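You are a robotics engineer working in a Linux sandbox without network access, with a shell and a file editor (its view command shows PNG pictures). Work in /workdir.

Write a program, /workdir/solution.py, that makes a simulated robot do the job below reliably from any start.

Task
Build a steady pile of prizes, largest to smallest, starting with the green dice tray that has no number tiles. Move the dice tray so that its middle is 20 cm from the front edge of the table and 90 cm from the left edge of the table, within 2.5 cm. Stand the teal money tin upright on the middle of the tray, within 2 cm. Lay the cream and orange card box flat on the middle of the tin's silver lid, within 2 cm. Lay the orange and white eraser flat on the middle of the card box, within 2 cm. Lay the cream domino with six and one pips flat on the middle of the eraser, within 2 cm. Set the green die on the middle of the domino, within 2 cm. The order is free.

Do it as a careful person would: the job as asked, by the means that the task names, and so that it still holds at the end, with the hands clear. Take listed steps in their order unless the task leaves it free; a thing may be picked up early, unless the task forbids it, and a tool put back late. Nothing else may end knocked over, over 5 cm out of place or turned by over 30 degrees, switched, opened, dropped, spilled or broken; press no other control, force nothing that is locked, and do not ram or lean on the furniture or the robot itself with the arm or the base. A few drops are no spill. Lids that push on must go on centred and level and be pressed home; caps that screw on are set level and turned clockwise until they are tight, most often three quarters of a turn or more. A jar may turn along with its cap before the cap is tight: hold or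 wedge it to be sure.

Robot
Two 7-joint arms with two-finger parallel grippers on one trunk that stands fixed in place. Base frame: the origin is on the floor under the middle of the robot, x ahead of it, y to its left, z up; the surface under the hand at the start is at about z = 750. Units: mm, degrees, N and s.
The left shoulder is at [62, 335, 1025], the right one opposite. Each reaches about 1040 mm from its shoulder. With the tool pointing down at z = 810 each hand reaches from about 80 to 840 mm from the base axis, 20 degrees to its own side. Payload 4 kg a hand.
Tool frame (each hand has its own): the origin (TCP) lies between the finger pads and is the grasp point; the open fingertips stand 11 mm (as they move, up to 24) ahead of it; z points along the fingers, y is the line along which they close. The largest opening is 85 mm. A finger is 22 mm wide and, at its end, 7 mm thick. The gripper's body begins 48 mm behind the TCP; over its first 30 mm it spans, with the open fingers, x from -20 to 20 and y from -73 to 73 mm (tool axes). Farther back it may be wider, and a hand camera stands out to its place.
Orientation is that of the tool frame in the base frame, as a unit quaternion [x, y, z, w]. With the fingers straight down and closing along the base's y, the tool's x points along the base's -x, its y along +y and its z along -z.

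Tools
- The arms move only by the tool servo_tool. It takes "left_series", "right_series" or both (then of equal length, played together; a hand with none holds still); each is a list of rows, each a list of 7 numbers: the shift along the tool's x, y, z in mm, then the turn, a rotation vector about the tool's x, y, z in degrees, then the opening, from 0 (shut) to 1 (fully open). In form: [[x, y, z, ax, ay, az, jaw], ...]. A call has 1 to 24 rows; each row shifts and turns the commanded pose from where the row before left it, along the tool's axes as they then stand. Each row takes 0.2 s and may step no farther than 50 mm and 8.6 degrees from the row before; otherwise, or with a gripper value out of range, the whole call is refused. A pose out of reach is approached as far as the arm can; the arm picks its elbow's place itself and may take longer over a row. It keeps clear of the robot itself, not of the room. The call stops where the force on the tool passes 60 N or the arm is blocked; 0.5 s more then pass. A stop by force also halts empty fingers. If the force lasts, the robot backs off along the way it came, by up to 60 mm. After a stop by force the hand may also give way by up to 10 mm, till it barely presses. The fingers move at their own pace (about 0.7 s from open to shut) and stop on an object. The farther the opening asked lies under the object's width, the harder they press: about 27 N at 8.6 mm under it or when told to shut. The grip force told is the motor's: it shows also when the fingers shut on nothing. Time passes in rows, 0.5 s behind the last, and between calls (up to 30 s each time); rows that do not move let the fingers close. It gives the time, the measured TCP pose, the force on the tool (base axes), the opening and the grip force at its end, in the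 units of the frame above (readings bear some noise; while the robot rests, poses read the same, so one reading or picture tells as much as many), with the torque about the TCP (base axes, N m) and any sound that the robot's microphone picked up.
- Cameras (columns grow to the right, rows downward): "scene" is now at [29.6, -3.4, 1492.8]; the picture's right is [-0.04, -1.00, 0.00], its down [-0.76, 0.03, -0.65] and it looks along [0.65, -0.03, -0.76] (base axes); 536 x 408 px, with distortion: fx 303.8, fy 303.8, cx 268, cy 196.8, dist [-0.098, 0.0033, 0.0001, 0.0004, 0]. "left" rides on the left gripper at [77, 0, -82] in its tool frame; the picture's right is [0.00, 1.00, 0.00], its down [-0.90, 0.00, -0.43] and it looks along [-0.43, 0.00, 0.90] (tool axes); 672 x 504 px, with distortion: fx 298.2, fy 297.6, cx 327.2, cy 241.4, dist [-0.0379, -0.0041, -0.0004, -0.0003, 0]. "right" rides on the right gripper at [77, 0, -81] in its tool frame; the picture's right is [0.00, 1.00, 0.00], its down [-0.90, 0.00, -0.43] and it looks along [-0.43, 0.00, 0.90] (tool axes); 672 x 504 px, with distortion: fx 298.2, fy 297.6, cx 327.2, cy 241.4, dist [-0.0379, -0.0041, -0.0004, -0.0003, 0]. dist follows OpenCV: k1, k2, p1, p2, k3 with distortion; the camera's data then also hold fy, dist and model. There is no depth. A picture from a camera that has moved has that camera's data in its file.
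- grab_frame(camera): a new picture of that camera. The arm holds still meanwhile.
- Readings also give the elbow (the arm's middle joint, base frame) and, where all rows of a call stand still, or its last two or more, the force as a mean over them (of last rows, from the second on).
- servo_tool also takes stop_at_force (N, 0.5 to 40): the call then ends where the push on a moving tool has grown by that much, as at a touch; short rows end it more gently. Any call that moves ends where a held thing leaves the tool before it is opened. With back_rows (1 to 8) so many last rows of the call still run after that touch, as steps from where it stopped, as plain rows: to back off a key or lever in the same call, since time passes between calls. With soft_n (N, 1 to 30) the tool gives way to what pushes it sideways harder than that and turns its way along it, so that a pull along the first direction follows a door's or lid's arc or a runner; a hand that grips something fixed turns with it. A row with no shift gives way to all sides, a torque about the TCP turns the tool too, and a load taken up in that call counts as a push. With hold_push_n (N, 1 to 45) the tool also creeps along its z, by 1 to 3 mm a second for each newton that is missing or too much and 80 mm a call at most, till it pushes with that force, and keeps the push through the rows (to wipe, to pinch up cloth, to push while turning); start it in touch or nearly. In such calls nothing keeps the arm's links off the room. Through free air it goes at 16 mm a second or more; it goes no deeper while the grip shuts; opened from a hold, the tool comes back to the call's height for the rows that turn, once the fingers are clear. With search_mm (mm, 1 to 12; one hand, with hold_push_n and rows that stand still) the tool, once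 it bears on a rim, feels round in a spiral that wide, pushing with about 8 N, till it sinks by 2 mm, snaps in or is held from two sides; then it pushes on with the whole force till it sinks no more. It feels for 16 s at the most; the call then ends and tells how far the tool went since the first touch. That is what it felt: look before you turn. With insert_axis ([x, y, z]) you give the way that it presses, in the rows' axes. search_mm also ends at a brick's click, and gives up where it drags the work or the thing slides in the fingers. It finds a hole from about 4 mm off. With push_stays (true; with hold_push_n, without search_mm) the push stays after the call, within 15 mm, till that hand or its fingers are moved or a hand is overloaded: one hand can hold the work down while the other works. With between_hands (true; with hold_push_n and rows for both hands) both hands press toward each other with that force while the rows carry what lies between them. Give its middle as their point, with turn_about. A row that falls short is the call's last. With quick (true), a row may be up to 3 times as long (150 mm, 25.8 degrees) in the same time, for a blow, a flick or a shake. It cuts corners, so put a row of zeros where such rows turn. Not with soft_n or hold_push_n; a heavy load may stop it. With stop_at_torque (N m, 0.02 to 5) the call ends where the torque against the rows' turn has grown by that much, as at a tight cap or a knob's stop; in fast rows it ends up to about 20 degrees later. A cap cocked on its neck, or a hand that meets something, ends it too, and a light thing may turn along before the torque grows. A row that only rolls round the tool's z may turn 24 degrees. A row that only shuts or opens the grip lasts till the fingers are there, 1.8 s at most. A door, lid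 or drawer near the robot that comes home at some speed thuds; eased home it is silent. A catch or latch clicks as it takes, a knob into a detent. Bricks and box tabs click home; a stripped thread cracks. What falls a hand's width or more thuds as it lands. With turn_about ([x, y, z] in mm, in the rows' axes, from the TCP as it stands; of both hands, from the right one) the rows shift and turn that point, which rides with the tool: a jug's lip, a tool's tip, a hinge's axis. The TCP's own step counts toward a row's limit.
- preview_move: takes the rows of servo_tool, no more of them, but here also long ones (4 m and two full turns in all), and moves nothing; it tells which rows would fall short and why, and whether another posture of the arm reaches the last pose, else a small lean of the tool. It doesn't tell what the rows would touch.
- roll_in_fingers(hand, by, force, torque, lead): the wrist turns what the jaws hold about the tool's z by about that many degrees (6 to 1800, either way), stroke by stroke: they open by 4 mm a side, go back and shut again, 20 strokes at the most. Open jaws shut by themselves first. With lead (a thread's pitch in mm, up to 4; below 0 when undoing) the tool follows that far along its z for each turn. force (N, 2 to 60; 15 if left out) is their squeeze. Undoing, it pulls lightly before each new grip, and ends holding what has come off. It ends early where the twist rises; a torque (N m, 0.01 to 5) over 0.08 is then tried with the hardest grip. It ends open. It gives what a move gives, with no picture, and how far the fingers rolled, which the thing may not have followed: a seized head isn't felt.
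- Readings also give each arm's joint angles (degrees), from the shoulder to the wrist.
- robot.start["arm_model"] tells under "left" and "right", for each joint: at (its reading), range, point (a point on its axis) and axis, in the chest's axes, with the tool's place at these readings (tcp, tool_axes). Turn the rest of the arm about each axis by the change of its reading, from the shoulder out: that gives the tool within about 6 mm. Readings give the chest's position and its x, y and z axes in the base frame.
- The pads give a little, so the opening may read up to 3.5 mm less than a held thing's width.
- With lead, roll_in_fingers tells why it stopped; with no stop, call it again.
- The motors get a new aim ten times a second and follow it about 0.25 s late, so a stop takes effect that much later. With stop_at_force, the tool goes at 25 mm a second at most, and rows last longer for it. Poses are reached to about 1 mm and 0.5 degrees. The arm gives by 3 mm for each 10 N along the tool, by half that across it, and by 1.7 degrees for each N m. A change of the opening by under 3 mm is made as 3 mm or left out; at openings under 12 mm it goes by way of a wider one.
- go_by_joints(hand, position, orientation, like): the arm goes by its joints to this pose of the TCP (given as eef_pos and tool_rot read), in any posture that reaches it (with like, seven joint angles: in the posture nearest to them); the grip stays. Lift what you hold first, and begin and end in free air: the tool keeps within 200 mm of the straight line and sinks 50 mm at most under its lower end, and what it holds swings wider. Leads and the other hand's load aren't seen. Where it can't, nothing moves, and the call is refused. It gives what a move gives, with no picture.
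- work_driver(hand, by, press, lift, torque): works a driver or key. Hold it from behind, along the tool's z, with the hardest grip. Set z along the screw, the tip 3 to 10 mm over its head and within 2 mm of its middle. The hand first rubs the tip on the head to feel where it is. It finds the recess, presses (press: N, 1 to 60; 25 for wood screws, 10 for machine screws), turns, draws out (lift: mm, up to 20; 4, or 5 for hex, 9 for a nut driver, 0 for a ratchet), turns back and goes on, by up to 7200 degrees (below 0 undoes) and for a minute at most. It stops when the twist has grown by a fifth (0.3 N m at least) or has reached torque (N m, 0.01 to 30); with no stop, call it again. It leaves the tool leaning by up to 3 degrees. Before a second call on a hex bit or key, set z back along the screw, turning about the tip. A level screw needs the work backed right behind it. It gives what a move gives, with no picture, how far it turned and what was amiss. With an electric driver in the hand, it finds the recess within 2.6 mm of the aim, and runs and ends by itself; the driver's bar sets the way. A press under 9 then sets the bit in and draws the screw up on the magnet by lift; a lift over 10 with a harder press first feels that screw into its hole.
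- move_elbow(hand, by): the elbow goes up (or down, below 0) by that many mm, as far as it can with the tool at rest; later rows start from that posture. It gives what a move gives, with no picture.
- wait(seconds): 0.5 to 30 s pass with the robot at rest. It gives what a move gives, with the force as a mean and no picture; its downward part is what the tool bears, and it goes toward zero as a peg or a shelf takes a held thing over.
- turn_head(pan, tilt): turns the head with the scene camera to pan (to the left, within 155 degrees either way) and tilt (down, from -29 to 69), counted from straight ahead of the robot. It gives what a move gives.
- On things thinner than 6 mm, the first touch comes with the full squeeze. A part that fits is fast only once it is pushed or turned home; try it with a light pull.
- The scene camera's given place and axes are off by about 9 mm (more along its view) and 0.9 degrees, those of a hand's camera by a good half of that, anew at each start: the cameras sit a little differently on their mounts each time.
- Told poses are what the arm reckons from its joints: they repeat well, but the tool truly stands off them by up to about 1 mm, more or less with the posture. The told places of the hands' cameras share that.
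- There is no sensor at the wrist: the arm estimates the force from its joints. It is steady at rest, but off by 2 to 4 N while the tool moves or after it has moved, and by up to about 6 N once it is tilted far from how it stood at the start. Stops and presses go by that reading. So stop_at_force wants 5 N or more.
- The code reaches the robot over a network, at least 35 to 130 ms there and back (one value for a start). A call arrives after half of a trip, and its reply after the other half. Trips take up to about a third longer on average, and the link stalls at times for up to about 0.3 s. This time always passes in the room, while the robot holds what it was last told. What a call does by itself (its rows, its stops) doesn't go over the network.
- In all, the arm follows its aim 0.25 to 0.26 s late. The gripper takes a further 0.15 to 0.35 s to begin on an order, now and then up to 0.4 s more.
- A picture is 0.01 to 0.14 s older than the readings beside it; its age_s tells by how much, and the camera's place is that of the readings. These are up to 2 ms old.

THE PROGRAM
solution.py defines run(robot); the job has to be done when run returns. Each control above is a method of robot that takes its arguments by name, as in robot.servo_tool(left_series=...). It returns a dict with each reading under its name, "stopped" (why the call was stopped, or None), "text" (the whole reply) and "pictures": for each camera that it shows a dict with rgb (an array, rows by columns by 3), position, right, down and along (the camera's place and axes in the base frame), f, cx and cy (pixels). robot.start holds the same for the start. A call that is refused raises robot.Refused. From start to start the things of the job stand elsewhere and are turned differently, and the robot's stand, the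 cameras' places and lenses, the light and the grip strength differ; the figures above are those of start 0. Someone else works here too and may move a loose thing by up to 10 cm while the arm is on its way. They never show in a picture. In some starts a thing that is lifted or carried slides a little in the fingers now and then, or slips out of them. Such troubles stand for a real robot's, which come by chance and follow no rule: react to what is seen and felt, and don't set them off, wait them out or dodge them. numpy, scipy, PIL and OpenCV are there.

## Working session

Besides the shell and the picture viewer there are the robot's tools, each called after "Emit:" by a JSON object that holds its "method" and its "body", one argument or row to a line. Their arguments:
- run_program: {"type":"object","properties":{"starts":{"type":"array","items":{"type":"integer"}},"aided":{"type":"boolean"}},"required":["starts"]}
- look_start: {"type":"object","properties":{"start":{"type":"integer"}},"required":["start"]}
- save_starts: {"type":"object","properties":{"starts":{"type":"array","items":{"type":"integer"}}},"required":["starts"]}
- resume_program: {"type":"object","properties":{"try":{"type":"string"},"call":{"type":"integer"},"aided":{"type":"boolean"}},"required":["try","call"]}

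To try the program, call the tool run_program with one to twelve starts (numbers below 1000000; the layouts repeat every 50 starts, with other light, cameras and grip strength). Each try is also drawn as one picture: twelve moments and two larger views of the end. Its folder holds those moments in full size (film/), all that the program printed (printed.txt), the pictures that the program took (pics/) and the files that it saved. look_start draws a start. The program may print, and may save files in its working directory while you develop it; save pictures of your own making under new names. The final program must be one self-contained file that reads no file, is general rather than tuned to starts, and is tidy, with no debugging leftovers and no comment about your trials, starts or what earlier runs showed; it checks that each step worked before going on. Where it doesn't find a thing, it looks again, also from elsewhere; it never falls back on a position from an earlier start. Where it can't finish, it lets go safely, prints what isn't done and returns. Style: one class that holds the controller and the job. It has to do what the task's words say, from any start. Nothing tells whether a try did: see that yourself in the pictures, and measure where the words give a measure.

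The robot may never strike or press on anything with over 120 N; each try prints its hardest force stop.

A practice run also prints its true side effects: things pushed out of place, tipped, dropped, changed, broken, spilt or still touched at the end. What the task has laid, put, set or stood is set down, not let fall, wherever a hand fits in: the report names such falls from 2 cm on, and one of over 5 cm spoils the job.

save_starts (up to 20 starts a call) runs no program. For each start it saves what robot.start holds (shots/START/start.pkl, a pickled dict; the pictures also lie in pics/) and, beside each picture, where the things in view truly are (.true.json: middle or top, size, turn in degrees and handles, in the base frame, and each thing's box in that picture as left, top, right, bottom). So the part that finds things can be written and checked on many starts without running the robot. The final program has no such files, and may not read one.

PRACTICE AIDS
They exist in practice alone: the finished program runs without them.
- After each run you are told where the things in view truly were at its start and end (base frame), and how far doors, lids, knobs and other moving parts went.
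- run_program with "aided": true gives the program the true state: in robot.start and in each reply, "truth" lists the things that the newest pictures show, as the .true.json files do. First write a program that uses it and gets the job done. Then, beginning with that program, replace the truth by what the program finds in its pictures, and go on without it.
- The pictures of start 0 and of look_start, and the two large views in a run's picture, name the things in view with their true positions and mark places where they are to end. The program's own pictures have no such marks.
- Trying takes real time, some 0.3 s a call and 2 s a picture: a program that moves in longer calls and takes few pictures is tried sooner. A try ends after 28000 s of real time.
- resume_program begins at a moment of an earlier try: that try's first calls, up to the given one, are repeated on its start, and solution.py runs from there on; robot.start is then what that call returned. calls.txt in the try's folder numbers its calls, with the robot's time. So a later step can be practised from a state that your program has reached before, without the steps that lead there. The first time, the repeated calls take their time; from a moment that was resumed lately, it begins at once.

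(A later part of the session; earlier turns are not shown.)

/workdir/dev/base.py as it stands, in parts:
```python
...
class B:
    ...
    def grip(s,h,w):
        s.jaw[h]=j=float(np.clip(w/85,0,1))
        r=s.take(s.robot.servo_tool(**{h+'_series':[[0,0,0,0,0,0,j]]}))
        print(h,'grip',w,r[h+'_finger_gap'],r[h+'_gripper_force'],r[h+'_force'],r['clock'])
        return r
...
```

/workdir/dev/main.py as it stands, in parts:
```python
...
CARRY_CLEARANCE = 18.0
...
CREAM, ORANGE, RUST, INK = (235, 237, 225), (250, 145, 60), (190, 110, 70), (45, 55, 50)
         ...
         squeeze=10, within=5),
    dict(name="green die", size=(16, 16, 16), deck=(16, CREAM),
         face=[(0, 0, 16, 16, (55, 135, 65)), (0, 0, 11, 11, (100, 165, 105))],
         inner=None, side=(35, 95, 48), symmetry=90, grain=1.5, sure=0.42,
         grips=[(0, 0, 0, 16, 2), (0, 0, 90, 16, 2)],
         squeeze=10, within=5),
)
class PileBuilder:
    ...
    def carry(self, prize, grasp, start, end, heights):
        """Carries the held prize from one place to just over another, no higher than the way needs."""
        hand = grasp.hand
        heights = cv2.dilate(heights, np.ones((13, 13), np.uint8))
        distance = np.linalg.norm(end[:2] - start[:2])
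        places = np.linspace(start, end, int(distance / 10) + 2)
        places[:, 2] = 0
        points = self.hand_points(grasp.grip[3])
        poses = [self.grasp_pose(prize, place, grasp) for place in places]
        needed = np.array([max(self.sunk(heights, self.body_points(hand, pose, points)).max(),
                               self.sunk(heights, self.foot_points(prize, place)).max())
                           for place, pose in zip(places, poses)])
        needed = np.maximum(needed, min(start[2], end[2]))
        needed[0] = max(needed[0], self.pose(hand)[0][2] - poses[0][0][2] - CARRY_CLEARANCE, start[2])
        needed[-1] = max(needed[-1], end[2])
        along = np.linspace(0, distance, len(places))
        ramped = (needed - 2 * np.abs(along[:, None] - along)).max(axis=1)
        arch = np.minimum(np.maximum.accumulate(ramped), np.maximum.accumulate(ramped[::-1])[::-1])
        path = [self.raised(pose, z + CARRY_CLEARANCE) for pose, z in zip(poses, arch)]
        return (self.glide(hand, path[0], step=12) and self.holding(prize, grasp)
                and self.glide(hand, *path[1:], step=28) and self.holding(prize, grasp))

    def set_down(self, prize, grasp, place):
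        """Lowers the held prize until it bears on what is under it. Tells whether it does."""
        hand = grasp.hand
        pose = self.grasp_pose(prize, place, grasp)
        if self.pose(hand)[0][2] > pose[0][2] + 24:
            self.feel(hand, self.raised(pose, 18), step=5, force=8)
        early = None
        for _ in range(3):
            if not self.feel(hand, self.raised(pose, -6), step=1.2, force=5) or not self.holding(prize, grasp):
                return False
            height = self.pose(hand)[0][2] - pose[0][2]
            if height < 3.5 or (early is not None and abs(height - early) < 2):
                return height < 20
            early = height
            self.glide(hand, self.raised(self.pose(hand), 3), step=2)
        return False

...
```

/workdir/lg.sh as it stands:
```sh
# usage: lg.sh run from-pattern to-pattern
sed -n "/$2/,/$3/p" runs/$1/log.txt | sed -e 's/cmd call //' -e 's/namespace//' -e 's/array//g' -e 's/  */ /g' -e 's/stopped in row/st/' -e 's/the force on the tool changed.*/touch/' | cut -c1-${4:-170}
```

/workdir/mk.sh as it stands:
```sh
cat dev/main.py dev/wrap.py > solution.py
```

```bash
cd /workdir; sh lg.sh 015_start16 'pick dice tray True' 'lies dice tray' 200 | head -50
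```

```text
pick dice tray True
 left 3 [541.3 345.4 801.5] F [-1.6, 0.2, -4.5] gap 8.1 40.1 q [-16 43 -22 97 22 44 -16] t 90.0 
 left 10 [515.8 167.3 803.9] F [0.6, 3.7, 4.2] gap 8.1 41.3 q [ 7 42 -19 97 19 44 -36] t 92.5 
 left 22 5 [515.5 166.1 803.9] F [0.8, 0.6, -2.0] gap 8.1 40.3 q [ 7 42 -19 97 19 44 -35] t 93.7 st 3 (left hand): touch
 left 3 [516. 166.5 806.7] F [-0.1, 1.1, -2.8] gap 8.1 40.9 q [ 7 42 -20 96 18 45 -35] t 94.9 
 left 24 5 [516.4 166.8 804.1] F [0.8, 0.9, -2.0] gap 8.1 40.5 q [ 7 42 -20 97 18 44 -35] t 96.5 st 5 (left hand): touch
 left 1 [515.9 166.7 803.8] F [0.5, 1.1, -1.0] gap 8.1 40.7 q [ 7 42 -19 97 18 44 -35] t 97.3 
 left 10 [541.6 344.3 804.1] F [0.1, -1.1, 1.9] gap 8.1 40.9 q [-14 42 -19 97 19 44 -15] t 100.1 
 left 23 5 [541.3 345.2 803.9] F [-0.6, 0.0, 1.6] gap 8.1 40.3 q [-14 42 -20 97 19 44 -14] t 101.2 st 3 (left hand): touch
 left 3 [541.1 345.2 806.3] F [0.7, 0.1, -1.5] gap 8.1 40.5 q [-14 42 -20 97 19 44 -14] t 102.4 
 left 24 5 [542.3 344.8 803.9] F [1.1, -0.1, 1.2] gap 8.1 40.7 q [-14 42 -20 97 19 44 -14] t 104.2 st 6 (left hand): touch
 left 6 5 [541.8 344.9 804. ] F [-0.5, -0.2, 2.1] gap 8.1 40.8 q [-14 42 -20 97 19 44 -14] t 105.4 st 2 (left hand): touch
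 left 1 [541.6 344.9 804.1] F [0.2, 0.1, 0.1] gap 32.5 0.0 q [-14 42 -19 98 19 43 -14] t 106.5 
 left 7 [542.6 344.9 864.1] F [-0.5, 1.5, 0.5] gap 32.5 0.1 q [-16 36 -21 94 16 52 -12] t 108.5 
transfer dice tray False
 left 1 [542.3 344.7 863.8] F [-0.5, 1.6, 0.4] gap 85.3 0.0 q [-16 36 -21 94 16 52 -12] t 110.1 
 left 5 [ 541.4 344.7 1001. ] F [0.4, -0.4, -2.5] gap 85.3 0.2 q [-17 27 -23 82 11 73 -7] t 111.7 
 left 0 [485.8 229.5 999.6] F [1.3, 1.7, -0.4] gap 85.3 0.1 q [ -5 12 -25 105 13 50 -27] t 113.6 
 left 1 [488.8 230. 988.8] F [0.9, 0.1, 0.6] gap 85.3 0.0 q [ -5 14 -25 106 14 49 -27] t 114.4 
spot dice tray v 17 [541.8 229.9 750. 0. ] [(0.85, 750)] err [-0.2 0.9 0. ] ([542.0, 229.0, 769.0], 0)
grasp dice tray left (0, 115, 0, 8) yaw 0 tilt 10 gap 32 cost 40 [541.8 229.9 750. 0. ] [516. 51. 750. 0.]
 left 1 [488.9 230.2 989. ] F [1.0, 0.0, 1.0] gap 85.3 0.0 q [ -5 14 -25 106 14 49 -27] t 117.1 
 left 1 [ 486.7 230.4 1000.5] F [1.3, -0.1, 1.5] gap 85.3 0.0 q [ -5 13 -25 104 13 51 -26] t 117.9 
 left 0 [521. 345.2 999.4] F [1.1, 0.3, -1.9] gap 85.3 0.1 q [-26 20 -33 96 13 58 -10] t 119.6 
 left 5 [540. 344.4 866.1] F [0.4, -1.0, -0.1] gap 85.3 0.1 q [-19 32 -25 105 22 38 -17] t 121.2 
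spot dice tray v 18 [541.8 228.6 750. 0. ] [(0.79, 750)] err [-0.2 -0.4 0. ] ([542.0, 229.0, 769.0], 0)
 left 1 [539.9 344.7 866.6] F [0.4, -1.1, -0.1] gap 31.9 0.1 q [-20 32 -25 105 22 38 -18] t 124.7 
 left 9 8 [539.1 344. 825.8] F [0.0, 0.4, 0.7] gap 31.9 0.0 q [-17 36 -22 108 24 31 -20] t 127.1 
spot dice tray v 19 [541.8 228.6 750. 0. ] [(0.76, 750)] err [-0.2 -0.4 0. ] ([542.0, 229.0, 769.0], 0)
 left 17 8 [539.2 343.9 785.2] F [0.8, 0.1, 0.6] gap 31.9 0.1 q [-15 40 -19 110 29 24 -25] t 132.8 
spot dice tray v 20 [541.8 228.6 750. 0. ] [(0.72, 750)] err [-0.2 -0.4 0. ] ([542.0, 229.0, 769.0], 0)
 left 1 [539.5 343.8 785.6] F [1.1, 0.0, 0.3] gap 8.1 40.4 q [-15 40 -18 110 29 24 -25] t 135.9 
pick dice tray True
 left 3 [540.6 343.1 802.3] F [1.0, 1.1, -3.3] gap 8.1 41.1 q [-16 38 -21 108 28 28 -23] t 137.2 
 left 10 [515.2 166.2 804.1] F [-0.9, 1.5, -2.8] gap 8.1 41.0 q [ 13 37 -13 108 26 28 -45] t 139.7 
 left 21 5 [515.6 166.4 785.5] F [1.5, -0.5, -2.7] gap 8.1 40.9 q [ 14 39 -12 108 27 26 -46] t 144.0 st 18 (left hand): touch
 left 1 [515.7 166.4 785.7] F [0.6, -0.3, 0.4] gap 32.5 0.0 q [ 14 40 -12 108 27 26 -46] t 145.4 
 left 7 [515.6 166.1 846. ] F [0.2, -1.7, -0.2] gap 32.5 0.1 q [ 11 33 -16 105 23 36 -42] t 147.3 
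transfer dice tray True
 left 1 [515.9 165.7 845.1] F [-0.3, -1.3, 0.2] gap 85.3 0.0 q [ 11 33 -16 105 23 36 -42] t 148.7 
 left 6 [ 492.9 165.7 1000.9] F [0.2, 0.9, -0.4] gap 85.3 0.1 q [ 7 19 -22 95 13 60 -34] t 150.5 
 left 0 [460.2 50.4 999.9] F [0.2, -0.6, -0.6] gap 85.3 0.1 q [ 21 21 -27 94 24 59 -57] t 152.4 
 left 1 [463.1 51.4 989.4] F [0.4, -1.2, 0.4] gap 85.3 0.1 q [ 22 22 -27 94 24 58 -57] t 153.2 
spot dice tray v 21 [518.7 51. 750. 0. ] [(0.84, 750)] err [-0.3 1. 0. ] ([519.0, 50.0, 769.0], 0)
lies dice tray True [2.7 0. 0. ]
```

```bash
cd /workdir; python3 - <<'EOF'
import re
s=open('dev/main.py').read()
old=s[s.index('    dict(name="green die"'):s.index('         grips=[(0, 0, 0, 16, 2)')]
new='''    dict(name="green die", size=(16, 16, 16), deck=(16, CREAM),
         face=[(0, 0, 16, 16, (60, 125, 72)), (0, 0, 12, 12, (105, 162, 112))]
         + [(x, y, 3.2, 3.2, (170, 210, 172)) for x in (-4, 4) for y in (-4, 4)],
         inner=None, side=(50, 100, 58), symmetry=90, grain=1.5, sure=0.45,
'''
s=s.replace(old,new)
s=s.replace('''                return height < 20
''','''                return height < max(20, prize.size[2] - grasp.grip[4])    # it may have slid in the fingers
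''')
old=s[s.index('        needed = np.maximum(needed, min(start[2], end[2]))'):s.index('        needed[0] = max(')]
new='''        floor = min(start[2], end[2])
        may_slide = np.clip(prize.size[2] - grasp.grip[4] - CARRY_CLEARANCE, 0, 10)
        needed = np.where(needed > floor + 10, needed + may_slide, np.maximum(needed, floor))
'''
s=s.replace(old,new)
open('dev/main.py','w').write(s)
EOF
sh mk.sh; python3 -c "import solution"; rm -f log.txt
```

```text
(no output)
```

Emit:
{"method": "run_program", "body": {
  "starts": [150,151,152,159,164,165,167,168,169,170,171,173],
  "aided": true
}}

```text
start 150: the program ran to its end; ended at 370 s after 217 calls; force stops 0; side effects: none; picture: runs/016_start150/film.png
truly, at the start (base frame, mm): dice tray middle [601.0, 150.0, 769.0], turned -90.0 degrees; table front top [565.0, -50.0, 750.0], turned -90.0 degrees; money tin middle [570.0, -272.0, 793.0], turned -90.0 degrees; dice tray top [601.0, 150.0, 756.0], turned -92.0 degrees; card box middle [719.0, -416.0, 760.0], turned -90.0 degrees; money tin lid middle [570.0, -272.0, 835.0], turned -90.0 degrees; eraser middle [866.0, -177.0, 756.0], turned -90.0 degrees; domino middle [786.0, 320.0, 754.0], turned -90.0 degrees; green die middle [967.0, -263.0, 758.0], turned 16.0 degrees; card box tongue middle [668.0, -416.0, 769.0], turned to -7.1 degrees (shut 0.0, open 95.0); card box left tab middle [673.0, -388.0, 760.0], turned to 80.0 degrees (shut 90.0, open 95.0)
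truly, at the end (base frame, mm): dice tray middle [615.0, -48.0, 769.0], turned -90.0 degrees; table front top [565.0, -50.0, 750.0], turned -90.0 degrees; money tin middle [617.0, -48.0, 799.0], turned -90.0 degrees; dice tray top [615.0, -48.0, 756.0], turned -92.0 degrees; card box middle [620.0, -48.0, 857.0], turned -90.0 degrees; money tin lid middle [617.0, -48.0, 841.0], turned -90.0 degrees; eraser middle [620.0, -47.0, 872.0], turned -90.0 degrees; domino middle [621.0, -46.0, 882.0], turned -90.0 degrees; green die middle [622.0, -46.0, 894.0], turned -1.0 degrees
truly, parts that move: card box tongue turns from 0 (shut) to 95 (open) degrees: -7.1 at the start, -7.1 to -6.2 on the way, -6.2 at the end; card box left tab turns from 90 (shut) to 95 (open) degrees: 80 at the start, 80 to 80 on the way, 80 at the end; paper drawer slides from 0 (shut) to 300 (open) mm: 0 at the start, 0 to 0 on the way, 0 at the end; card box flap turns from 0 (shut) to 90 (open) degrees: 38.8 at the start, 38.8 to 39.1 on the way, 39.1 at the end; folded card leaf turns from -50 (shut) to 120 (open) degrees: 0.6 at the start, 0.6 to 0.6 on the way, 0.6 at the end; dice drawer slides from 0 (shut) to 300 (open) mm: 0 at the start, 0 to 0 on the way, 0 at the end
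The pile is built.

start 151: the program ran to its end; ended at 498 s after 294 calls; force stops 0; side effects: none; picture: runs/016_start151/film.png
truly, at the start (base frame, mm): dice tray middle [496.0, 367.0, 769.0], turned -90.0 degrees; table front top [565.0, 50.0, 750.0], turned -90.0 degrees; money tin middle [645.0, -242.0, 793.0], turned -90.0 degrees; dice tray top [496.0, 367.0, 756.0], turned -92.0 degrees; card box middle [717.0, -380.0, 760.0], turned -90.0 degrees; money tin lid middle [645.0, -242.0, 835.0], turned -90.0 degrees; eraser middle [953.0, 148.0, 756.0], turned -90.0 degrees; domino middle [968.0, 268.0, 754.0], turned -90.0 degrees; green die middle [841.0, -250.0, 758.0], turned -99.0 degrees; card box tongue middle [666.0, -380.0, 769.0], turned to -7.1 degrees (shut 0.0, open 95.0)
truly, at the end (base frame, mm): dice tray middle [615.0, 49.0, 769.0], turned -90.0 degrees; table front top [565.0, 50.0, 750.0], turned -90.0 degrees; money tin middle [614.0, 48.0, 799.0], turned -90.0 degrees; card box middle [617.0, 47.0, 857.0], turned -90.0 degrees; money tin lid middle [614.0, 48.0, 841.0], turned -90.0 degrees; eraser middle [617.0, 48.0, 872.0], turned -91.0 degrees; domino middle [618.0, 48.0, 882.0], turned -91.0 degrees; green die middle [618.0, 46.0, 894.0], turned -91.0 degrees; dice tower middle [630.0, -610.0, 865.0], turned -90.0 degrees
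truly, parts that move: card box tongue turns from 0 (shut) to 95 (open) degrees: -7.1 at the start, -7.1 to -6.2 on the way, -6.2 at the end; dice cage turns from 0 (shut) to 180 (open) degrees: 0 at the start, 0 to 0 on the way, 0 at the end; paper drawer slides from 0 (shut) to 300 (open) mm: 0 at the start, 0 to 0 on the way, 0 at the end; card box flap turns from 0 (shut) to 90 (open) degrees: 38.8 at the start, 38.8 to 39.3 on the way, 39.3 at the end; dice drawer slides from 0 (shut) to 300 (open) mm: 0 at the start, 0 to 0 on the way, 0 at the end; folded card leaf turns from -50 (shut) to 120 (open) degrees: 0.6 at the start, -4.1 to 0.6 on the way, -3.2 at the end; card box left tab turns from 90 (shut) to 95 (open) degrees: 80 at the start, 80 to 80 on the way, 80 at the end
The pile is built.
pickfail eraser; via eraser; STOP stopped in row 6 (left hand): the held thing left ; transferfail eraser; via eraser

start 152: the program ran to its end; ended at 435 s after 248 calls; force stops 0; side effects: none; picture: runs/016_start152/film.png
truly, at the start (base frame, mm): dice tray middle [474.0, 417.0, 769.0], turned -90.0 degrees; table front top [515.0, -50.0, 750.0], turned -90.0 degrees; money tin middle [436.0, -249.0, 793.0], turned -90.0 degrees; dice tray top [474.0, 417.0, 756.0], turned -92.0 degrees; card box middle [865.0, -522.0, 760.0], turned -90.0 degrees; money tin lid middle [436.0, -249.0, 835.0], turned -90.0 degrees; eraser middle [968.0, -135.0, 756.0], turned -90.0 degrees; domino middle [927.0, 243.0, 754.0], turned -90.0 degrees; green die middle [772.0, -321.0, 758.0], turned -91.0 degrees
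truly, at the end (base frame, mm): dice tray middle [566.0, -47.0, 769.0], turned -90.0 degrees; table front top [515.0, -50.0, 750.0], turned -90.0 degrees; money tin middle [565.0, -46.0, 799.0], turned -90.0 degrees; dice tray top [566.0, -47.0, 756.0], turned -92.0 degrees; card box middle [566.0, -44.0, 857.0], turned -90.0 degrees; money tin lid middle [565.0, -46.0, 841.0], turned -90.0 degrees; eraser middle [565.0, -42.0, 872.0], turned -88.0 degrees; domino middle [566.0, -41.0, 882.0], turned -89.0 degrees; green die middle [566.0, -39.0, 894.0], turned -90.0 degrees; dice tower middle [580.0, -710.0, 865.0], turned -90.0 degrees
truly, parts that move: card box tongue turns from 0 (shut) to 95 (open) degrees: -7.1 at the start, -7.1 to -6.1 on the way, -6.1 at the end; card box left tab turns from 90 (shut) to 95 (open) degrees: 80 at the start, 80 to 80 on the way, 80 at the end; card box flap turns from 0 (shut) to 90 (open) degrees: 38.8 at the start, 38.8 to 39.3 on the way, 39.3 at the end; dice cage turns from 0 (shut) to 180 (open) degrees: 0 at the start, 0 to 0 on the way, 0 at the end; folded card leaf turns from -50 (shut) to 120 (open) degrees: 0.6 at the start, 0.6 to 0.6 on the way, 0.6 at the end; number nine tile turns from 0 (shut) to 118 (open) degrees: -0 at the start, -0 to -0 on the way, -0 at the end; number eight tile turns from 0 (shut) to 118 (open) degrees: -0 at the start, -0 to -0 on the way, -0 at the end; number seven tile turns from 0 (shut) to 118 (open) degrees: -0 at the start, -0 to -0 on the way, -0 at the end
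The pile is built.
via eraser; right hand out o:row 8 (row 8: joint

start 159: the program ran to its end; ended at 393 s after 218 calls; force stops 0; side effects: none; picture: runs/016_start159/film.png
truly, at the start (base frame, mm): dice tray middle [500.0, 83.0, 769.0], turned -90.0 degrees; table front top [515.0, 0.0, 750.0], turned -90.0 degrees; money tin middle [555.0, -252.0, 793.0], turned -90.0 degrees; dice tray top [500.0, 83.0, 756.0], turned -92.0 degrees; card box middle [841.0, -204.0, 760.0], turned -90.0 degrees; money tin lid middle [555.0, -252.0, 835.0], turned -90.0 degrees; eraser middle [951.0, 143.0, 756.0], turned -90.0 degrees; domino middle [720.0, 393.0, 754.0], turned -90.0 degrees; green die middle [842.0, -329.0, 758.0], turned -145.0 degrees; card box tongue middle [790.0, -204.0, 769.0], turned to -7.1 degrees (shut 0.0, open 95.0)
truly, at the end (base frame, mm): dice tray middle [564.0, -1.0, 769.0], turned -90.0 degrees; table front top [515.0, 0.0, 750.0], turned -90.0 degrees; money tin middle [567.0, -2.0, 799.0], turned -90.0 degrees; dice tray top [564.0, -1.0, 756.0], turned -92.0 degrees; card box middle [568.0, 0.0, 857.0], turned -90.0 degrees; money tin lid middle [567.0, -2.0, 841.0], turned -90.0 degrees; eraser middle [567.0, 0.0, 872.0], turned -90.0 degrees; domino middle [568.0, 1.0, 882.0], turned -91.0 degrees; green die middle [569.0, 0.0, 894.0], turned 179.0 degrees; dice tower middle [580.0, -660.0, 865.0], turned -90.0 degrees
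truly, parts that move: card box tongue turns from 0 (shut) to 95 (open) degrees: -7.1 at the start, -7.1 to -6.2 on the way, -6.2 at the end; dice cage turns from 0 (shut) to 180 (open) degrees: 0 at the start, 0 to 0 on the way, 0 at the end; paper drawer slides from 0 (shut) to 300 (open) mm: 0 at the start, 0 to 0 on the way, 0 at the end; card box flap turns from 0 (shut) to 90 (open) degrees: 38.8 at the start, 38.8 to 39.3 on the way, 39.3 at the end; folded card leaf turns from -50 (shut) to 120 (open) degrees: 0.6 at the start, 0.6 to 0.6 on the way, 0.6 at the end; number nine tile turns from 0 (shut) to 118 (open) degrees: -0 at the start, -0 to -0 on the way, -0 at the end; number eight tile turns from 0 (shut) to 118 (open) degrees: -0 at the start, -0 to -0 on the way, -0 at the end; dice drawer slides from 0 (shut) to 300 (open) mm: 0 at the start, 0 to 0 on the way, 0 at the end
The pile is built.

start 164: the program ran to its end; ended at 416 s after 246 calls; force stops 0; side effects: none; picture: runs/016_start164/film.png
truly, at the start (base frame, mm): dice tray middle [468.0, 222.0, 769.0], turned -90.0 degrees; table front top [365.0, 50.0, 750.0], turned -90.0 degrees; money tin middle [273.0, -186.0, 793.0], turned -90.0 degrees; dice tray top [468.0, 222.0, 756.0], turned -92.0 degrees; card box middle [714.0, -417.0, 760.0], turned -90.0 degrees; money tin lid middle [273.0, -186.0, 835.0], turned -90.0 degrees; eraser middle [606.0, 94.0, 756.0], turned -90.0 degrees; domino middle [752.0, 392.0, 754.0], turned -90.0 degrees; green die middle [769.0, -55.0, 758.0], turned 165.0 degrees; card box left tab middle [668.0, -389.0, 760.0], turned to 80.0 degrees (shut 90.0, open 95.0); card box tongue middle [664.0, -417.0, 769.0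], turned to -7.1 degrees (shut 0.0, open 95.0); card box flap middle [662.0, -417.0, 758.0], turned to 38.8 degrees (shut 0.0, open 90.0); dice tower middle [430.0, -610.0, 865.0], turned -90.0 degrees; folded card leaf middle [701.0, 203.0, 764.0], turned to 0.6 degrees (shut -50.0, open 120.0); pen cap middle [700.0, 174.0, 756.0], turned 77.0 degrees; blue die middle [711.0, 77.0, 759.0], turned -82.0 degrees
truly, at the end (base frame, mm): dice tray middle [421.0, 51.0, 769.0], turned -90.0 degrees; table front top [365.0, 50.0, 750.0], turned -90.0 degrees; money tin middle [420.0, 51.0, 799.0], turned -90.0 degrees; dice tray top [421.0, 51.0, 756.0], turned -92.0 degrees; card box middle [420.0, 49.0, 857.0], turned -90.0 degrees; money tin lid middle [420.0, 51.0, 841.0], turned -90.0 degrees; eraser middle [419.0, 49.0, 872.0], turned -90.0 degrees; domino middle [420.0, 49.0, 882.0], turned -89.0 degrees; green die middle [418.0, 48.0, 894.0], turned -178.0 degrees; dice tower middle [430.0, -610.0, 865.0], turned -90.0 degrees; white die middle [535.0, 695.0, 758.0], turned -40.0 degrees; coin middle [485.0, -722.0, 751.0], turned -10.0 degrees; sand glass middle [550.0, -770.0, 812.0], turned -90.0 degrees; coin middle [460.0, -750.0, 751.0], turned -90.0 degrees; white die middle [500.0, 750.0, 758.0], turned -78.0 degrees; score pad middle [350.0, -762.0, 754.0], turned -93.0 degrees
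truly, parts that move: card box left tab turns from 90 (shut) to 95 (open) degrees: 80 at the start, 80 to 80 on the way, 80 at the end; card box tongue turns from 0 (shut) to 95 (open) degrees: -7.1 at the start, -7.1 to -6.1 on the way, -6.1 at the end; card box flap turns from 0 (shut) to 90 (open) degrees: 38.8 at the start, 38.8 to 39.1 on the way, 39.1 at the end; folded card leaf turns from -50 (shut) to 120 (open) degrees: 0.6 at the start, 0.6 to 0.6 on the way, 0.6 at the end; paper drawer slides from 0 (shut) to 300 (open) mm: 0 at the start, 0 to 0 on the way, 0 at the end; dice cage turns from 0 (shut) to 180 (open) degrees: 0 at the start, 0 to 0 on the way, 0 at the end; number nine tile turns from 0 (shut) to 118 (open) degrees: -0 at the start, -0 to -0 on the way, -0 at the end; number eight tile turns from 0 (shut) to 118 (open) degrees: -0 at the start, -0 to -0 on the way, -0 at the end
The pile is built.
STOP stopped in row 8 (left hand): the held thing left ; transferfail eraser

start 165: the program ran to its end; ended at 433 s after 262 calls; force stops 0; side effects: none; picture: runs/016_start165/film.png
truly, at the start (base frame, mm): dice tray middle [581.0, 341.0, 769.0], turned -90.0 degrees; table front top [515.0, 50.0, 750.0], turned -90.0 degrees; money tin middle [648.0, -174.0, 793.0], turned -90.0 degrees; dice tray top [581.0, 341.0, 756.0], turned -92.0 degrees; card box middle [754.0, -134.0, 760.0], turned -90.0 degrees; money tin lid middle [648.0, -174.0, 835.0], turned -90.0 degrees; eraser middle [790.0, 131.0, 756.0], turned -90.0 degrees; domino middle [774.0, 309.0, 754.0], turned -90.0 degrees; green die middle [823.0, -3.0, 758.0], turned -22.0 degrees; card box tongue middle [704.0, -134.0, 769.0], turned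 to -7.1 degrees (shut 0.0, open 95.0); card box left tab middle [708.0, -106.0, 760.0], turned to 80.0 degrees (shut 90.0, open 95.0)
truly, at the end (base frame, mm): dice tray middle [568.0, 48.0, 769.0], turned -90.0 degrees; table front top [515.0, 50.0, 750.0], turned -90.0 degrees; money tin middle [568.0, 50.0, 799.0], turned -90.0 degrees; dice tray top [568.0, 48.0, 756.0], turned -92.0 degrees; card box middle [570.0, 49.0, 857.0], turned -90.0 degrees; money tin lid middle [568.0, 50.0, 841.0], turned -90.0 degrees; eraser middle [569.0, 47.0, 872.0], turned -91.0 degrees; domino middle [570.0, 47.0, 882.0], turned -91.0 degrees; green die middle [570.0, 46.0, 894.0], turned -1.0 degrees; dice tower middle [580.0, -610.0, 865.0], turned -90.0 degrees
truly, parts that move: card box tongue turns from 0 (shut) to 95 (open) degrees: -7.1 at the start, -7.1 to -6.2 on the way, -6.2 at the end; card box left tab turns from 90 (shut) to 95 (open) degrees: 80 at the start, 80 to 80 on the way, 80 at the end; dice cage turns from 0 (shut) to 180 (open) degrees: 0 at the start, 0 to 0 on the way, 0 at the end; paper drawer slides from 0 (shut) to 300 (open) mm: 0 at the start, 0 to 0 on the way, 0 at the end; card box flap turns from 0 (shut) to 90 (open) degrees: 38.8 at the start, 38.8 to 46.1 on the way, 44.7 at the end; folded card leaf turns from -50 (shut) to 120 (open) degrees: 0.6 at the start, 0.6 to 0.6 on the way, 0.6 at the end; dice drawer slides from 0 (shut) to 300 (open) mm: 0 at the start, 0 to 0 on the way, 0 at the end
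The pile is built.
STOP stopped in row 4 (right hand): the held thing left; transferfail card box; pickfail eraser

start 167: the program ran to its end; ended at 372 s after 216 calls; force stops 0; side effects: none; picture: runs/016_start167/film.png
truly, at the start (base frame, mm): dice tray middle [474.0, 218.0, 769.0], turned -90.0 degrees; table front top [515.0, 50.0, 750.0], turned -90.0 degrees; money tin middle [607.0, -188.0, 793.0], turned -90.0 degrees; dice tray top [474.0, 218.0, 756.0], turned -92.0 degrees; card box middle [907.0, -253.0, 760.0], turned -90.0 degrees; money tin lid middle [607.0, -188.0, 835.0], turned -90.0 degrees; eraser middle [842.0, -139.0, 756.0], turned -90.0 degrees; domino middle [692.0, 296.0, 754.0], turned -90.0 degrees; green die middle [909.0, -98.0, 758.0], turned -147.0 degrees; card box tongue middle [857.0, -253.0, 769.0], turned to -7.1 degrees (shut 0.0, open 95.0); card box flap middle [855.0, -253.0, 758.0], turned to 38.8 degrees (shut 0.0, open 90.0)
truly, at the end (base frame, mm): dice tray middle [567.0, 48.0, 769.0], turned -90.0 degrees; table front top [515.0, 50.0, 750.0], turned -90.0 degrees; money tin middle [566.0, 51.0, 799.0], turned -90.0 degrees; dice tray top [567.0, 48.0, 756.0], turned -92.0 degrees; card box middle [567.0, 51.0, 857.0], turned -90.0 degrees; money tin lid middle [566.0, 51.0, 841.0], turned -90.0 degrees; eraser middle [567.0, 50.0, 872.0], turned -90.0 degrees; domino middle [571.0, 50.0, 882.0], turned -89.0 degrees; green die middle [570.0, 51.0, 894.0], turned -180.0 degrees; dice tower middle [580.0, -610.0, 865.0], turned -90.0 degrees
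truly, parts that move: card box tongue turns from 0 (shut) to 95 (open) degrees: -7.1 at the start, -7.1 to -6.2 on the way, -6.2 at the end; card box flap turns from 0 (shut) to 90 (open) degrees: 38.8 at the start, 38.8 to 39.2 on the way, 39.2 at the end; dice cage turns from 0 (shut) to 180 (open) degrees: 0 at the start, 0 to 0 on the way, 0 at the end; paper drawer slides from 0 (shut) to 300 (open) mm: 0 at the start, 0 to 0 on the way, 0 at the end; folded card leaf turns from -50 (shut) to 120 (open) degrees: 0.6 at the start, 0.6 to 0.6 on the way, 0.6 at the end; number nine tile turns from 0 (shut) to 118 (open) degrees: -0 at the start, -0 to -0 on the way, -0 at the end; dice drawer slides from 0 (shut) to 300 (open) mm: 0 at the start, 0 to 0 on the way, 0 at the end; card box left tab turns from 90 (shut) to 95 (open) degrees: 80 at the start, 80 to 80 on the way, 80 at the end
The pile is built.

start 168: the program ran to its end; ended at 407 s after 238 calls; force stops 0; side effects: none; picture: runs/016_start168/film.png
truly, at the start (base frame, mm): dice tray middle [628.0, 431.0, 769.0], turned -90.0 degrees; table front top [515.0, 0.0, 750.0], turned -90.0 degrees; money tin middle [529.0, -365.0, 793.0], turned -90.0 degrees; dice tray top [628.0, 431.0, 756.0], turned -92.0 degrees; card box middle [648.0, -384.0, 760.0], turned -90.0 degrees; money tin lid middle [529.0, -365.0, 835.0], turned -90.0 degrees; eraser middle [827.0, -107.0, 756.0], turned -90.0 degrees; domino middle [970.0, 224.0, 754.0], turned -90.0 degrees; green die middle [837.0, -239.0, 758.0], turned 56.0 degrees; card box left tab middle [602.0, -356.0, 760.0], turned to 80.0 degrees (shut 90.0, open 95.0); card box tongue middle [597.0, -384.0, 769.0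], turned to -7.1 degrees (shut 0.0, open 95.0); card box flap middle [596.0, -384.0, 758.0], turned to 38.8 degrees (shut 0.0, open 90.0); folded card leaf middle [851.0, 153.0, 764.0], turned to 0.6 degrees (shut -50.0, open 120.0); pen cap middle [850.0, 124.0, 756.0], turned 77.0 degrees; black sketch pen middle [859.0, 181.0, 755.0], turned 77.0 degrees
truly, at the end (base frame, mm): dice tray middle [567.0, 2.0, 769.0], turned -90.0 degrees; table front top [515.0, 0.0, 750.0], turned -90.0 degrees; money tin middle [568.0, 5.0, 799.0], turned -90.0 degrees; dice tray top [567.0, 2.0, 756.0], turned -92.0 degrees; card box middle [570.0, 4.0, 857.0], turned -90.0 degrees; money tin lid middle [568.0, 5.0, 841.0], turned -90.0 degrees; eraser middle [570.0, 2.0, 872.0], turned -91.0 degrees; domino middle [571.0, 1.0, 882.0], turned -91.0 degrees; green die middle [572.0, 1.0, 894.0], turned 89.0 degrees; dice tower middle [580.0, -660.0, 865.0], turned -90.0 degrees
truly, parts that move: card box left tab turns from 90 (shut) to 95 (open) degrees: 80 at the start, 80 to 80 on the way, 80 at the end; card box tongue turns from 0 (shut) to 95 (open) degrees: -7.1 at the start, -7.1 to -6.2 on the way, -6.2 at the end; card box flap turns from 0 (shut) to 90 (open) degrees: 38.8 at the start, 38.8 to 39.3 on the way, 39.3 at the end; folded card leaf turns from -50 (shut) to 120 (open) degrees: 0.6 at the start, 0.6 to 0.6 on the way, 0.6 at the end; dice cage turns from 0 (shut) to 180 (open) degrees: 0 at the start, 0 to 0 on the way, 0 at the end; number nine tile turns from 0 (shut) to 118 (open) degrees: -0 at the start, -0 to -0 on the way, -0 at the end; number eight tile turns from 0 (shut) to 118 (open) degrees: -0 at the start, -0 to -0 on the way, -0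 at the end; dice drawer slides from 0 (shut) to 300 (open) mm: 0 at the start, 0 to 0 on the way, 0 at the end
The pile is built.
pickfail dice tray

start 169: the program ran to its end; ended at 426 s after 246 calls; force stops 0; side effects: none; picture: runs/016_start169/film.png
truly, at the start (base frame, mm): dice tray middle [685.0, 235.0, 769.0], turned -90.0 degrees; table front top [565.0, 0.0, 750.0], turned -90.0 degrees; money tin middle [661.0, -434.0, 793.0], turned -90.0 degrees; dice tray top [685.0, 235.0, 756.0], turned -92.0 degrees; card box middle [878.0, -205.0, 760.0], turned -90.0 degrees; money tin lid middle [661.0, -434.0, 835.0], turned -90.0 degrees; eraser middle [838.0, -43.0, 756.0], turned -90.0 degrees; domino middle [981.0, 180.0, 754.0], turned -90.0 degrees; green die middle [881.0, -50.0, 758.0], turned -103.0 degrees; card box tongue middle [827.0, -205.0, 769.0], turned to -7.1 degrees (shut 0.0, open 95.0)
truly, at the end (base frame, mm): dice tray middle [616.0, -2.0, 769.0], turned -90.0 degrees; table front top [565.0, 0.0, 750.0], turned -90.0 degrees; money tin middle [616.0, -1.0, 799.0], turned -90.0 degrees; dice tray top [616.0, -2.0, 756.0], turned -92.0 degrees; card box middle [616.0, -1.0, 857.0], turned -90.0 degrees; money tin lid middle [616.0, -1.0, 841.0], turned -90.0 degrees; eraser middle [616.0, -1.0, 872.0], turned -90.0 degrees; domino middle [616.0, 1.0, 882.0], turned -91.0 degrees; green die middle [613.0, 2.0, 894.0], turned -92.0 degrees; dice tower middle [630.0, -660.0, 865.0], turned -90.0 degrees
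truly, parts that move: card box tongue turns from 0 (shut) to 95 (open) degrees: -7.1 at the start, -7.1 to -6.2 on the way, -6.2 at the end; card box flap turns from 0 (shut) to 90 (open) degrees: 38.8 at the start, 38.8 to 39.2 on the way, 39.2 at the end; paper drawer slides from 0 (shut) to 300 (open) mm: 0 at the start, 0 to 0 on the way, 0 at the end; card box left tab turns from 90 (shut) to 95 (open) degrees: 80 at the start, 80 to 80 on the way, 80 at the end; dice drawer slides from 0 (shut) to 300 (open) mm: 0 at the start, 0 to 0 on the way, 0 at the end; folded card leaf turns from -50 (shut) to 120 (open) degrees: 0.6 at the start, 0.6 to 0.6 on the way, 0.6 at the end; card box right tab turns from 90 (shut) to 95 (open) degrees: 80 at the start, 80 to 80 on the way, 80 at the end
The pile is built.
via domino; STOP stopped in row 17 (left hand): the held thing left; transferfail domino

start 170: the program ran to its end; ended at 376 s after 216 calls; force stops 0; side effects: none; picture: runs/016_start170/film.png
truly, at the start (base frame, mm): dice tray middle [519.0, 235.0, 769.0], turned -90.0 degrees; table front top [465.0, 50.0, 750.0], turned -90.0 degrees; money tin middle [426.0, -202.0, 793.0], turned -90.0 degrees; dice tray top [519.0, 235.0, 756.0], turned -92.0 degrees; card box middle [871.0, -270.0, 760.0], turned -90.0 degrees; money tin lid middle [426.0, -202.0, 835.0], turned -90.0 degrees; eraser middle [723.0, 21.0, 756.0], turned -90.0 degrees; domino middle [677.0, 327.0, 754.0], turned -90.0 degrees; green die middle [733.0, -91.0, 758.0], turned -176.0 degrees; folded card leaf middle [801.0, 203.0, 764.0], turned to 0.6 degrees (shut -50.0, open 120.0); pen cap middle [800.0, 174.0, 756.0], turned 77.0 degrees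; folded card middle [808.0, 201.0, 750.0], turned -104.0 degrees; black sketch pen middle [809.0, 231.0, 755.0], turned 77.0 degrees; blue die middle [811.0, 77.0, 759.0], turned -83.0 degrees; blue die middle [812.0, 58.0, 759.0], turned -86.0 degrees; card box tongue middle [820.0, -270.0, 769.0], turned to -7.1 degrees (shut 0.0, open 95.0)
truly, at the end (base frame, mm): dice tray middle [520.0, 48.0, 769.0], turned -90.0 degrees; table front top [465.0, 50.0, 750.0], turned -90.0 degrees; money tin middle [521.0, 46.0, 799.0], turned -90.0 degrees; dice tray top [520.0, 48.0, 756.0], turned -92.0 degrees; card box middle [522.0, 46.0, 857.0], turned -90.0 degrees; money tin lid middle [521.0, 46.0, 841.0], turned -90.0 degrees; eraser middle [521.0, 47.0, 872.0], turned -90.0 degrees; domino middle [521.0, 47.0, 882.0], turned -91.0 degrees; green die middle [523.0, 45.0, 894.0], turned 180.0 degrees; dice tower middle [530.0, -610.0, 865.0], turned -90.0 degrees; score pad middle [450.0, -762.0, 754.0], turned -93.0 degrees
truly, parts that move: folded card leaf turns from -50 (shut) to 120 (open) degrees: 0.6 at the start, 0.6 to 0.6 on the way, 0.6 at the end; card box tongue turns from 0 (shut) to 95 (open) degrees: -7.1 at the start, -7.1 to -6.2 on the way, -6.2 at the end; card box left tab turns from 90 (shut) to 95 (open) degrees: 80 at the start, 80 to 80 on the way, 80 at the end; card box flap turns from 0 (shut) to 90 (open) degrees: 38.8 at the start, 38.8 to 39.2 on the way, 39.2 at the end; dice cage turns from 0 (shut) to 180 (open) degrees: 0 at the start, 0 to 0 on the way, 0 at the end; number nine tile turns from 0 (shut) to 118 (open) degrees: -0 at the start, -0 to -0 on the way, -0 at the end; dice drawer slides from 0 (shut) to 300 (open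) mm: 0 at the start, 0 to 0 on the way, 0 at the end; paper drawer slides from 0 (shut) to 300 (open) mm: 0 at the start, 0 to 0 on the way, 0 at the end
The pile is built.

start 171: the program ran to its end; ended at 426 s after 248 calls; force stops 0; side effects: none; picture: runs/016_start171/film.png
truly, at the start (base frame, mm): dice tray middle [575.0, 429.0, 769.0], turned -90.0 degrees; table front top [465.0, 50.0, 750.0], turned -90.0 degrees; money tin middle [575.0, -303.0, 793.0], turned -90.0 degrees; dice tray top [575.0, 429.0, 756.0], turned -92.0 degrees; card box middle [858.0, -254.0, 760.0], turned -90.0 degrees; money tin lid middle [575.0, -303.0, 835.0], turned -90.0 degrees; eraser middle [930.0, -28.0, 756.0], turned -90.0 degrees; domino middle [822.0, 364.0, 754.0], turned -90.0 degrees; green die middle [862.0, -8.0, 758.0], turned 24.0 degrees
truly, at the end (base frame, mm): dice tray middle [517.0, 50.0, 769.0], turned -90.0 degrees; table front top [465.0, 50.0, 750.0], turned -90.0 degrees; money tin middle [518.0, 52.0, 799.0], turned -90.0 degrees; dice tray top [517.0, 50.0, 756.0], turned -92.0 degrees; card box middle [518.0, 52.0, 857.0], turned -90.0 degrees; money tin lid middle [518.0, 52.0, 841.0], turned -90.0 degrees; eraser middle [519.0, 52.0, 872.0], turned -90.0 degrees; domino middle [519.0, 53.0, 882.0], turned -90.0 degrees; green die middle [518.0, 54.0, 894.0], turned 0.0 degrees; dice tower middle [530.0, -610.0, 865.0], turned -90.0 degrees; score pad middle [450.0, -762.0, 754.0], turned -93.0 degrees
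truly, parts that move: dice cage turns from 0 (shut) to 180 (open) degrees: 0 at the start, 0 to 0 on the way, 0 at the end; card box tongue turns from 0 (shut) to 95 (open) degrees: -7.1 at the start, -7.1 to -6.2 on the way, -6.2 at the end; card box flap turns from 0 (shut) to 90 (open) degrees: 38.8 at the start, 38.8 to 39.2 on the way, 39.2 at the end; number nine tile turns from 0 (shut) to 118 (open) degrees: -0 at the start, -0 to -0 on the way, -0 at the end; number eight tile turns from 0 (shut) to 118 (open) degrees: -0 at the start, -0 to -0 on the way, -0 at the end; number seven tile turns from 0 (shut) to 118 (open) degrees: -0 at the start, -0 to -0 on the way, -0 at the end; folded card leaf turns from -50 (shut) to 120 (open) degrees: 0.6 at the start, 0.6 to 0.6 on the way, 0.6 at the end; dice drawer slides from 0 (shut) to 300 (open) mm: 0 at the start, 0 to 0 on the way, 0 at the end
The pile is built.
via eraser

start 173: the program ran to its end; ended at 383 s after 219 calls; force stops 0; side effects: none; picture: runs/016_start173/film.png
truly, at the start (base frame, mm): dice tray middle [564.0, 297.0, 769.0], turned -90.0 degrees; table front top [465.0, 0.0, 750.0], turned -90.0 degrees; money tin middle [352.0, -301.0, 793.0], turned -90.0 degrees; dice tray top [564.0, 297.0, 756.0], turned -92.0 degrees; card box middle [594.0, -178.0, 760.0], turned -90.0 degrees; money tin lid middle [352.0, -301.0, 835.0], turned -90.0 degrees; eraser middle [741.0, 19.0, 756.0], turned -90.0 degrees; domino middle [872.0, 116.0, 754.0], turned -90.0 degrees; green die middle [730.0, -156.0, 758.0], turned 88.0 degrees; card box tongue middle [543.0, -178.0, 769.0], turned to -7.1 degrees (shut 0.0, open 95.0); card box left tab middle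 [548.0, -150.0, 760.0], turned to 80.0 degrees (shut 90.0, open 95.0)
truly, at the end (base frame, mm): dice tray middle [518.0, 0.0, 769.0], turned -90.0 degrees; table front top [465.0, 0.0, 750.0], turned -90.0 degrees; money tin middle [517.0, -1.0, 799.0], turned -90.0 degrees; dice tray top [518.0, 0.0, 756.0], turned -92.0 degrees; card box middle [518.0, 1.0, 857.0], turned -90.0 degrees; money tin lid middle [517.0, -1.0, 841.0], turned -90.0 degrees; eraser middle [517.0, 0.0, 872.0], turned -90.0 degrees; domino middle [518.0, 1.0, 882.0], turned -89.0 degrees; green die middle [520.0, 1.0, 894.0], turned 92.0 degrees; dice tower middle [530.0, -660.0, 865.0], turned -90.0 degrees; white die middle [635.0, 645.0, 758.0], turned -40.0 degrees
truly, parts that move: card box tongue turns from 0 (shut) to 95 (open) degrees: -7.1 at the start, -7.1 to -6.3 on the way, -6.3 at the end; card box left tab turns from 90 (shut) to 95 (open) degrees: 80 at the start, 80 to 80 on the way, 80 at the end; card box right tab turns from 90 (shut) to 95 (open) degrees: 80 at the start, 80 to 80 on the way, 80 at the end; dice cage turns from 0 (shut) to 180 (open) degrees: 0 at the start, 0 to 0 on the way, 0 at the end; card box flap turns from 0 (shut) to 90 (open) degrees: 38.8 at the start, 38.8 to 39.3 on the way, 39.3 at the end; number nine tile turns from 0 (shut) to 118 (open) degrees: -0 at the start, -0 to -0 on the way, -0 at the end; number eight tile turns from 0 (shut) to 118 (open) degrees: -0 at the start, -0 to -0 on the way, -0 at the end; number seven tile turns from 0 (shut) to 118 (open) degrees: -0 at the start, -0 to -0 on the way, -0 at the end
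The pile is built.
```

```bash
cd /workdir; for r in 016_start151 016_start164 016_start165 016_start169; do echo == $r; grep -B4 -A9 'held thing left' runs/$r/log.txt | sed -e 's/cmd call //' -e 's/array//g' -e 's/  */ /g' -e 's/q \[[^]]*\]//' | cut -c1-190; done
```

```text
== 016_start151
spot eraser v 35 [1004.4 171.2 750. -4. ] [(0.92, 750)] err [-2.6 -2.8 0. ] ([1007.0, 174.0, 756.0], 0)
 left 1 [998.3 172. 771. ] F [2.7, 2.9, 0.7] gap 61.9 36.1  t 283.2 
pick eraser True
 left 7 [997.6 171.9 825.5] F [2.4, 2.4, 0.4] gap 61.9 35.8  t 285.2 
 left 18 [929.4 198. 832.6] F [0.5, 1.3, 0.5] gap 52.4 0.1  t 287.0 stopped in row 6 (left hand): the held thing left the tool; the commanded pose is now the measured one
 left 1 [929.4 197.7 832.6] F [0.7, 1.5, 0.5] gap 85.1 0.0  t 288.2 
 left 7 [929.2 198. 892.8] F [2.2, 3.4, 0.1] gap 85.1 0.1  t 290.1 
transfer eraser False
 left 6 [815. 204.5 999.1] F [0.9, 2.8, -1.1] gap 85.1 0.1  t 292.1 
 left 0 [ 807.3 218.5 1000.3] F [1.2, 1.7, -0.5] gap 85.1 0.2  t 295.3 
 left 3 [833.8 212.2 941.2] F [0.8, 2.6, -1.2] gap 85.1 0.0  t 296.4 
spot eraser v 36 [974. 183.6 750. 355. ] [(0.91, 750)] err [-1. -1.4 -1. ] ([975.0, 185.0, 756.0], 0)
 left 3 [ 806.7 217.9 1000.1] F [1.1, 2.4, -1.8] gap 85.1 0.0  t 299.1 
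 left 0 [ 562.8 45.7 1067.1] F [1.3, 2.1, -1.9] gap 85.1 0.2  t 301.7 
== 016_start164
spot eraser v 31 [605.7 93.5 750. -1. ] [(0.74, 750)] err [-0.3 -0.5 -1. ] ([606.0, 94.0, 756.0], 0)
 left 1 [605.8 94.3 770. ] F [-2.8, -0.5, 0.3] gap 62.0 33.3  t 247.1 
pick eraser True
 left 3 [605.3 92.6 789.3] F [-2.3, -0.2, -0.4] gap 62.0 33.9  t 248.3 
 left 15 [509.6 70.8 853.9] F [-2.2, -1.4, -2.3] gap 52.4 0.1  t 250.5 stopped in row 8 (left hand): the held thing left the tool; the commanded pose is now the measured one
 left 1 [509.7 70.8 854.3] F [-2.1, -2.3, -1.9] gap 85.2 0.0  t 251.8 
 left 7 [509.5 70.6 914. ] F [-4.0, -0.3, -0.9] gap 85.2 0.0  t 253.8 
transfer eraser False
 left 3 [ 509.7 71. 1000.3] F [-2.9, 0.0, -0.4] gap 85.2 0.1  t 254.9 
 left 0 [ 449.8 70.9 1000.6] F [-3.8, -2.0, -1.3] gap 85.2 0.1  t 256.8 
 left 2 [456. 70.1 968.7] F [-3.1, -0.7, -0.4] gap 85.2 0.1  t 257.7 
spot eraser v 32 [540.9 80.1 750. 1. ] [(0.93, 750), (0.65, 756), (0.48, 846), (0.52, 866)] err [-1.1 -0.9 0. ] ([542.0, 81.0, 756.0], 0)
 left 2 [449.5 70.4 999.5] F [-2.4, 0.1, -0.3] gap 85.2 0.1  t 261.0 
 left 0 [ 366.5 51.1 1067.5] F [-1.9, -1.8, -1.3] gap 85.2 0.0  t 263.0 
== 016_start165
spot card box v 26 [ 754.3 -135.1 750. 0. ] [(0.8, 750)] err [ 0.3 -1.1 0. ] ([754.0, -134.0, 760.0], 0)
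 right 1 [ 753.4 -134.7 770.9] F [-0.2, 0.4, 2.7] gap 66.5 10.5  t 197.1 
pick card box True
 right 8 [ 752.9 -135.1 835.1] F [-0.3, -0.4, -1.1] gap 66.5 10.0  t 199.2 
 right 16 [ 728.3 -110. 834.4] F [0.8, 0.0, -0.3] gap 63.3 0.0  t 200.5 stopped in row 4 (right hand): the held thing left the tool; the commanded pose is now the measured one
 right 1 [ 728.2 -109.5 834.6] F [0.1, -0.3, -0.2] gap 85.0 0.1  t 201.8 
 right 7 [ 728.2 -110.4 894.2] F [-0.3, 0.5, -0.8] gap 85.0 0.0  t 203.8 
transfer card box False
 right 4 [ 712.5 -110.1 999.9] F [-0.8, 0.5, -0.5] gap 85.0 0.1  t 205.2 
 right 0 [ 669.6 -109.8 1000.3] F [-0.2, -0.4, 0.3] gap 85.0 0.1  t 207.1 
 right 2 [ 676.4 -110.4 970.4] F [1.1, 0.3, 0.0] gap 85.0 0.1  t 208.1 
spot card box v 27 [ 752.8 -127.5 750. -1. ] [(0.83, 750), (0.52, 756), (0.35, 846)] err [ 0.8 -0.5 0. ] ([752.0, -127.0, 760.0], 0)
 right 1 [ 669.8 -110.1 999. ] F [-0.3, 0.1, -1.0] gap 85.0 0.0  t 211.2 
 right 0 [ 515.9 50.2 1046.8] F [0.9, -0.6, 0.5] gap 85.0 0.0  t 213.0 
== 016_start169
spot domino v 36 [979.4 180.3 750. 0. ] [(0.85, 750)] err [-1.6 0.3 0. ] ([981.0, 180.0, 754.0], 0)
 left 1 [970.7 180.7 774.1] F [0.2, -0.1, 0.1] gap 47.9 24.0  t 303.2 
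pick domino True
 left 5 [971.6 180.2 807.3] F [0.3, -0.2, -1.0] gap 47.9 23.9  t 305.0 
 left 17 [723.3 221.8 794.4] F [0.4, -0.4, -0.5] gap 38.4 0.0  t 308.8 stopped in row 17 (left hand): the held thing left the tool; the commanded pose is now the measured one
 left 1 [723.4 221.9 794.4] F [0.3, -0.5, -0.7] gap 72.5 0.1  t 310.2 
 left 7 [723.1 222.1 854.4] F [1.2, -0.2, -0.3] gap 72.5 0.1  t 312.2 
transfer domino False
 left 1 [723.1 221.9 854.5] F [1.1, -0.4, 0.1] gap 85.1 0.1  t 313.3 
 left 7 [591.8 218.2 999.7] F [-0.6, 0.8, 0.9] gap 85.1 0.0  t 315.3 
 left 0 [ 669.9 222.3 1000.5] F [1.1, -1.1, -0.1] gap 85.1 0.2  t 319.5 
 left 2 [678.7 221.6 959. ] F [0.6, 0.0, 1.0] gap 85.1 0.0  t 320.5 
spot domino v 37 [762. 217. 750. 0.] [(0.9, 750), (0.53, 756), (0.23, 846), (0.34, 866), (0.32, 878)] err [-1. 1. 0.] ([763.0, 216.0, 754.0], 0)
 left 2 [ 669.5 221.6 1000.2] F [1.3, 0.0, 0.6] gap 85.1 0.0  t 324.5 
```

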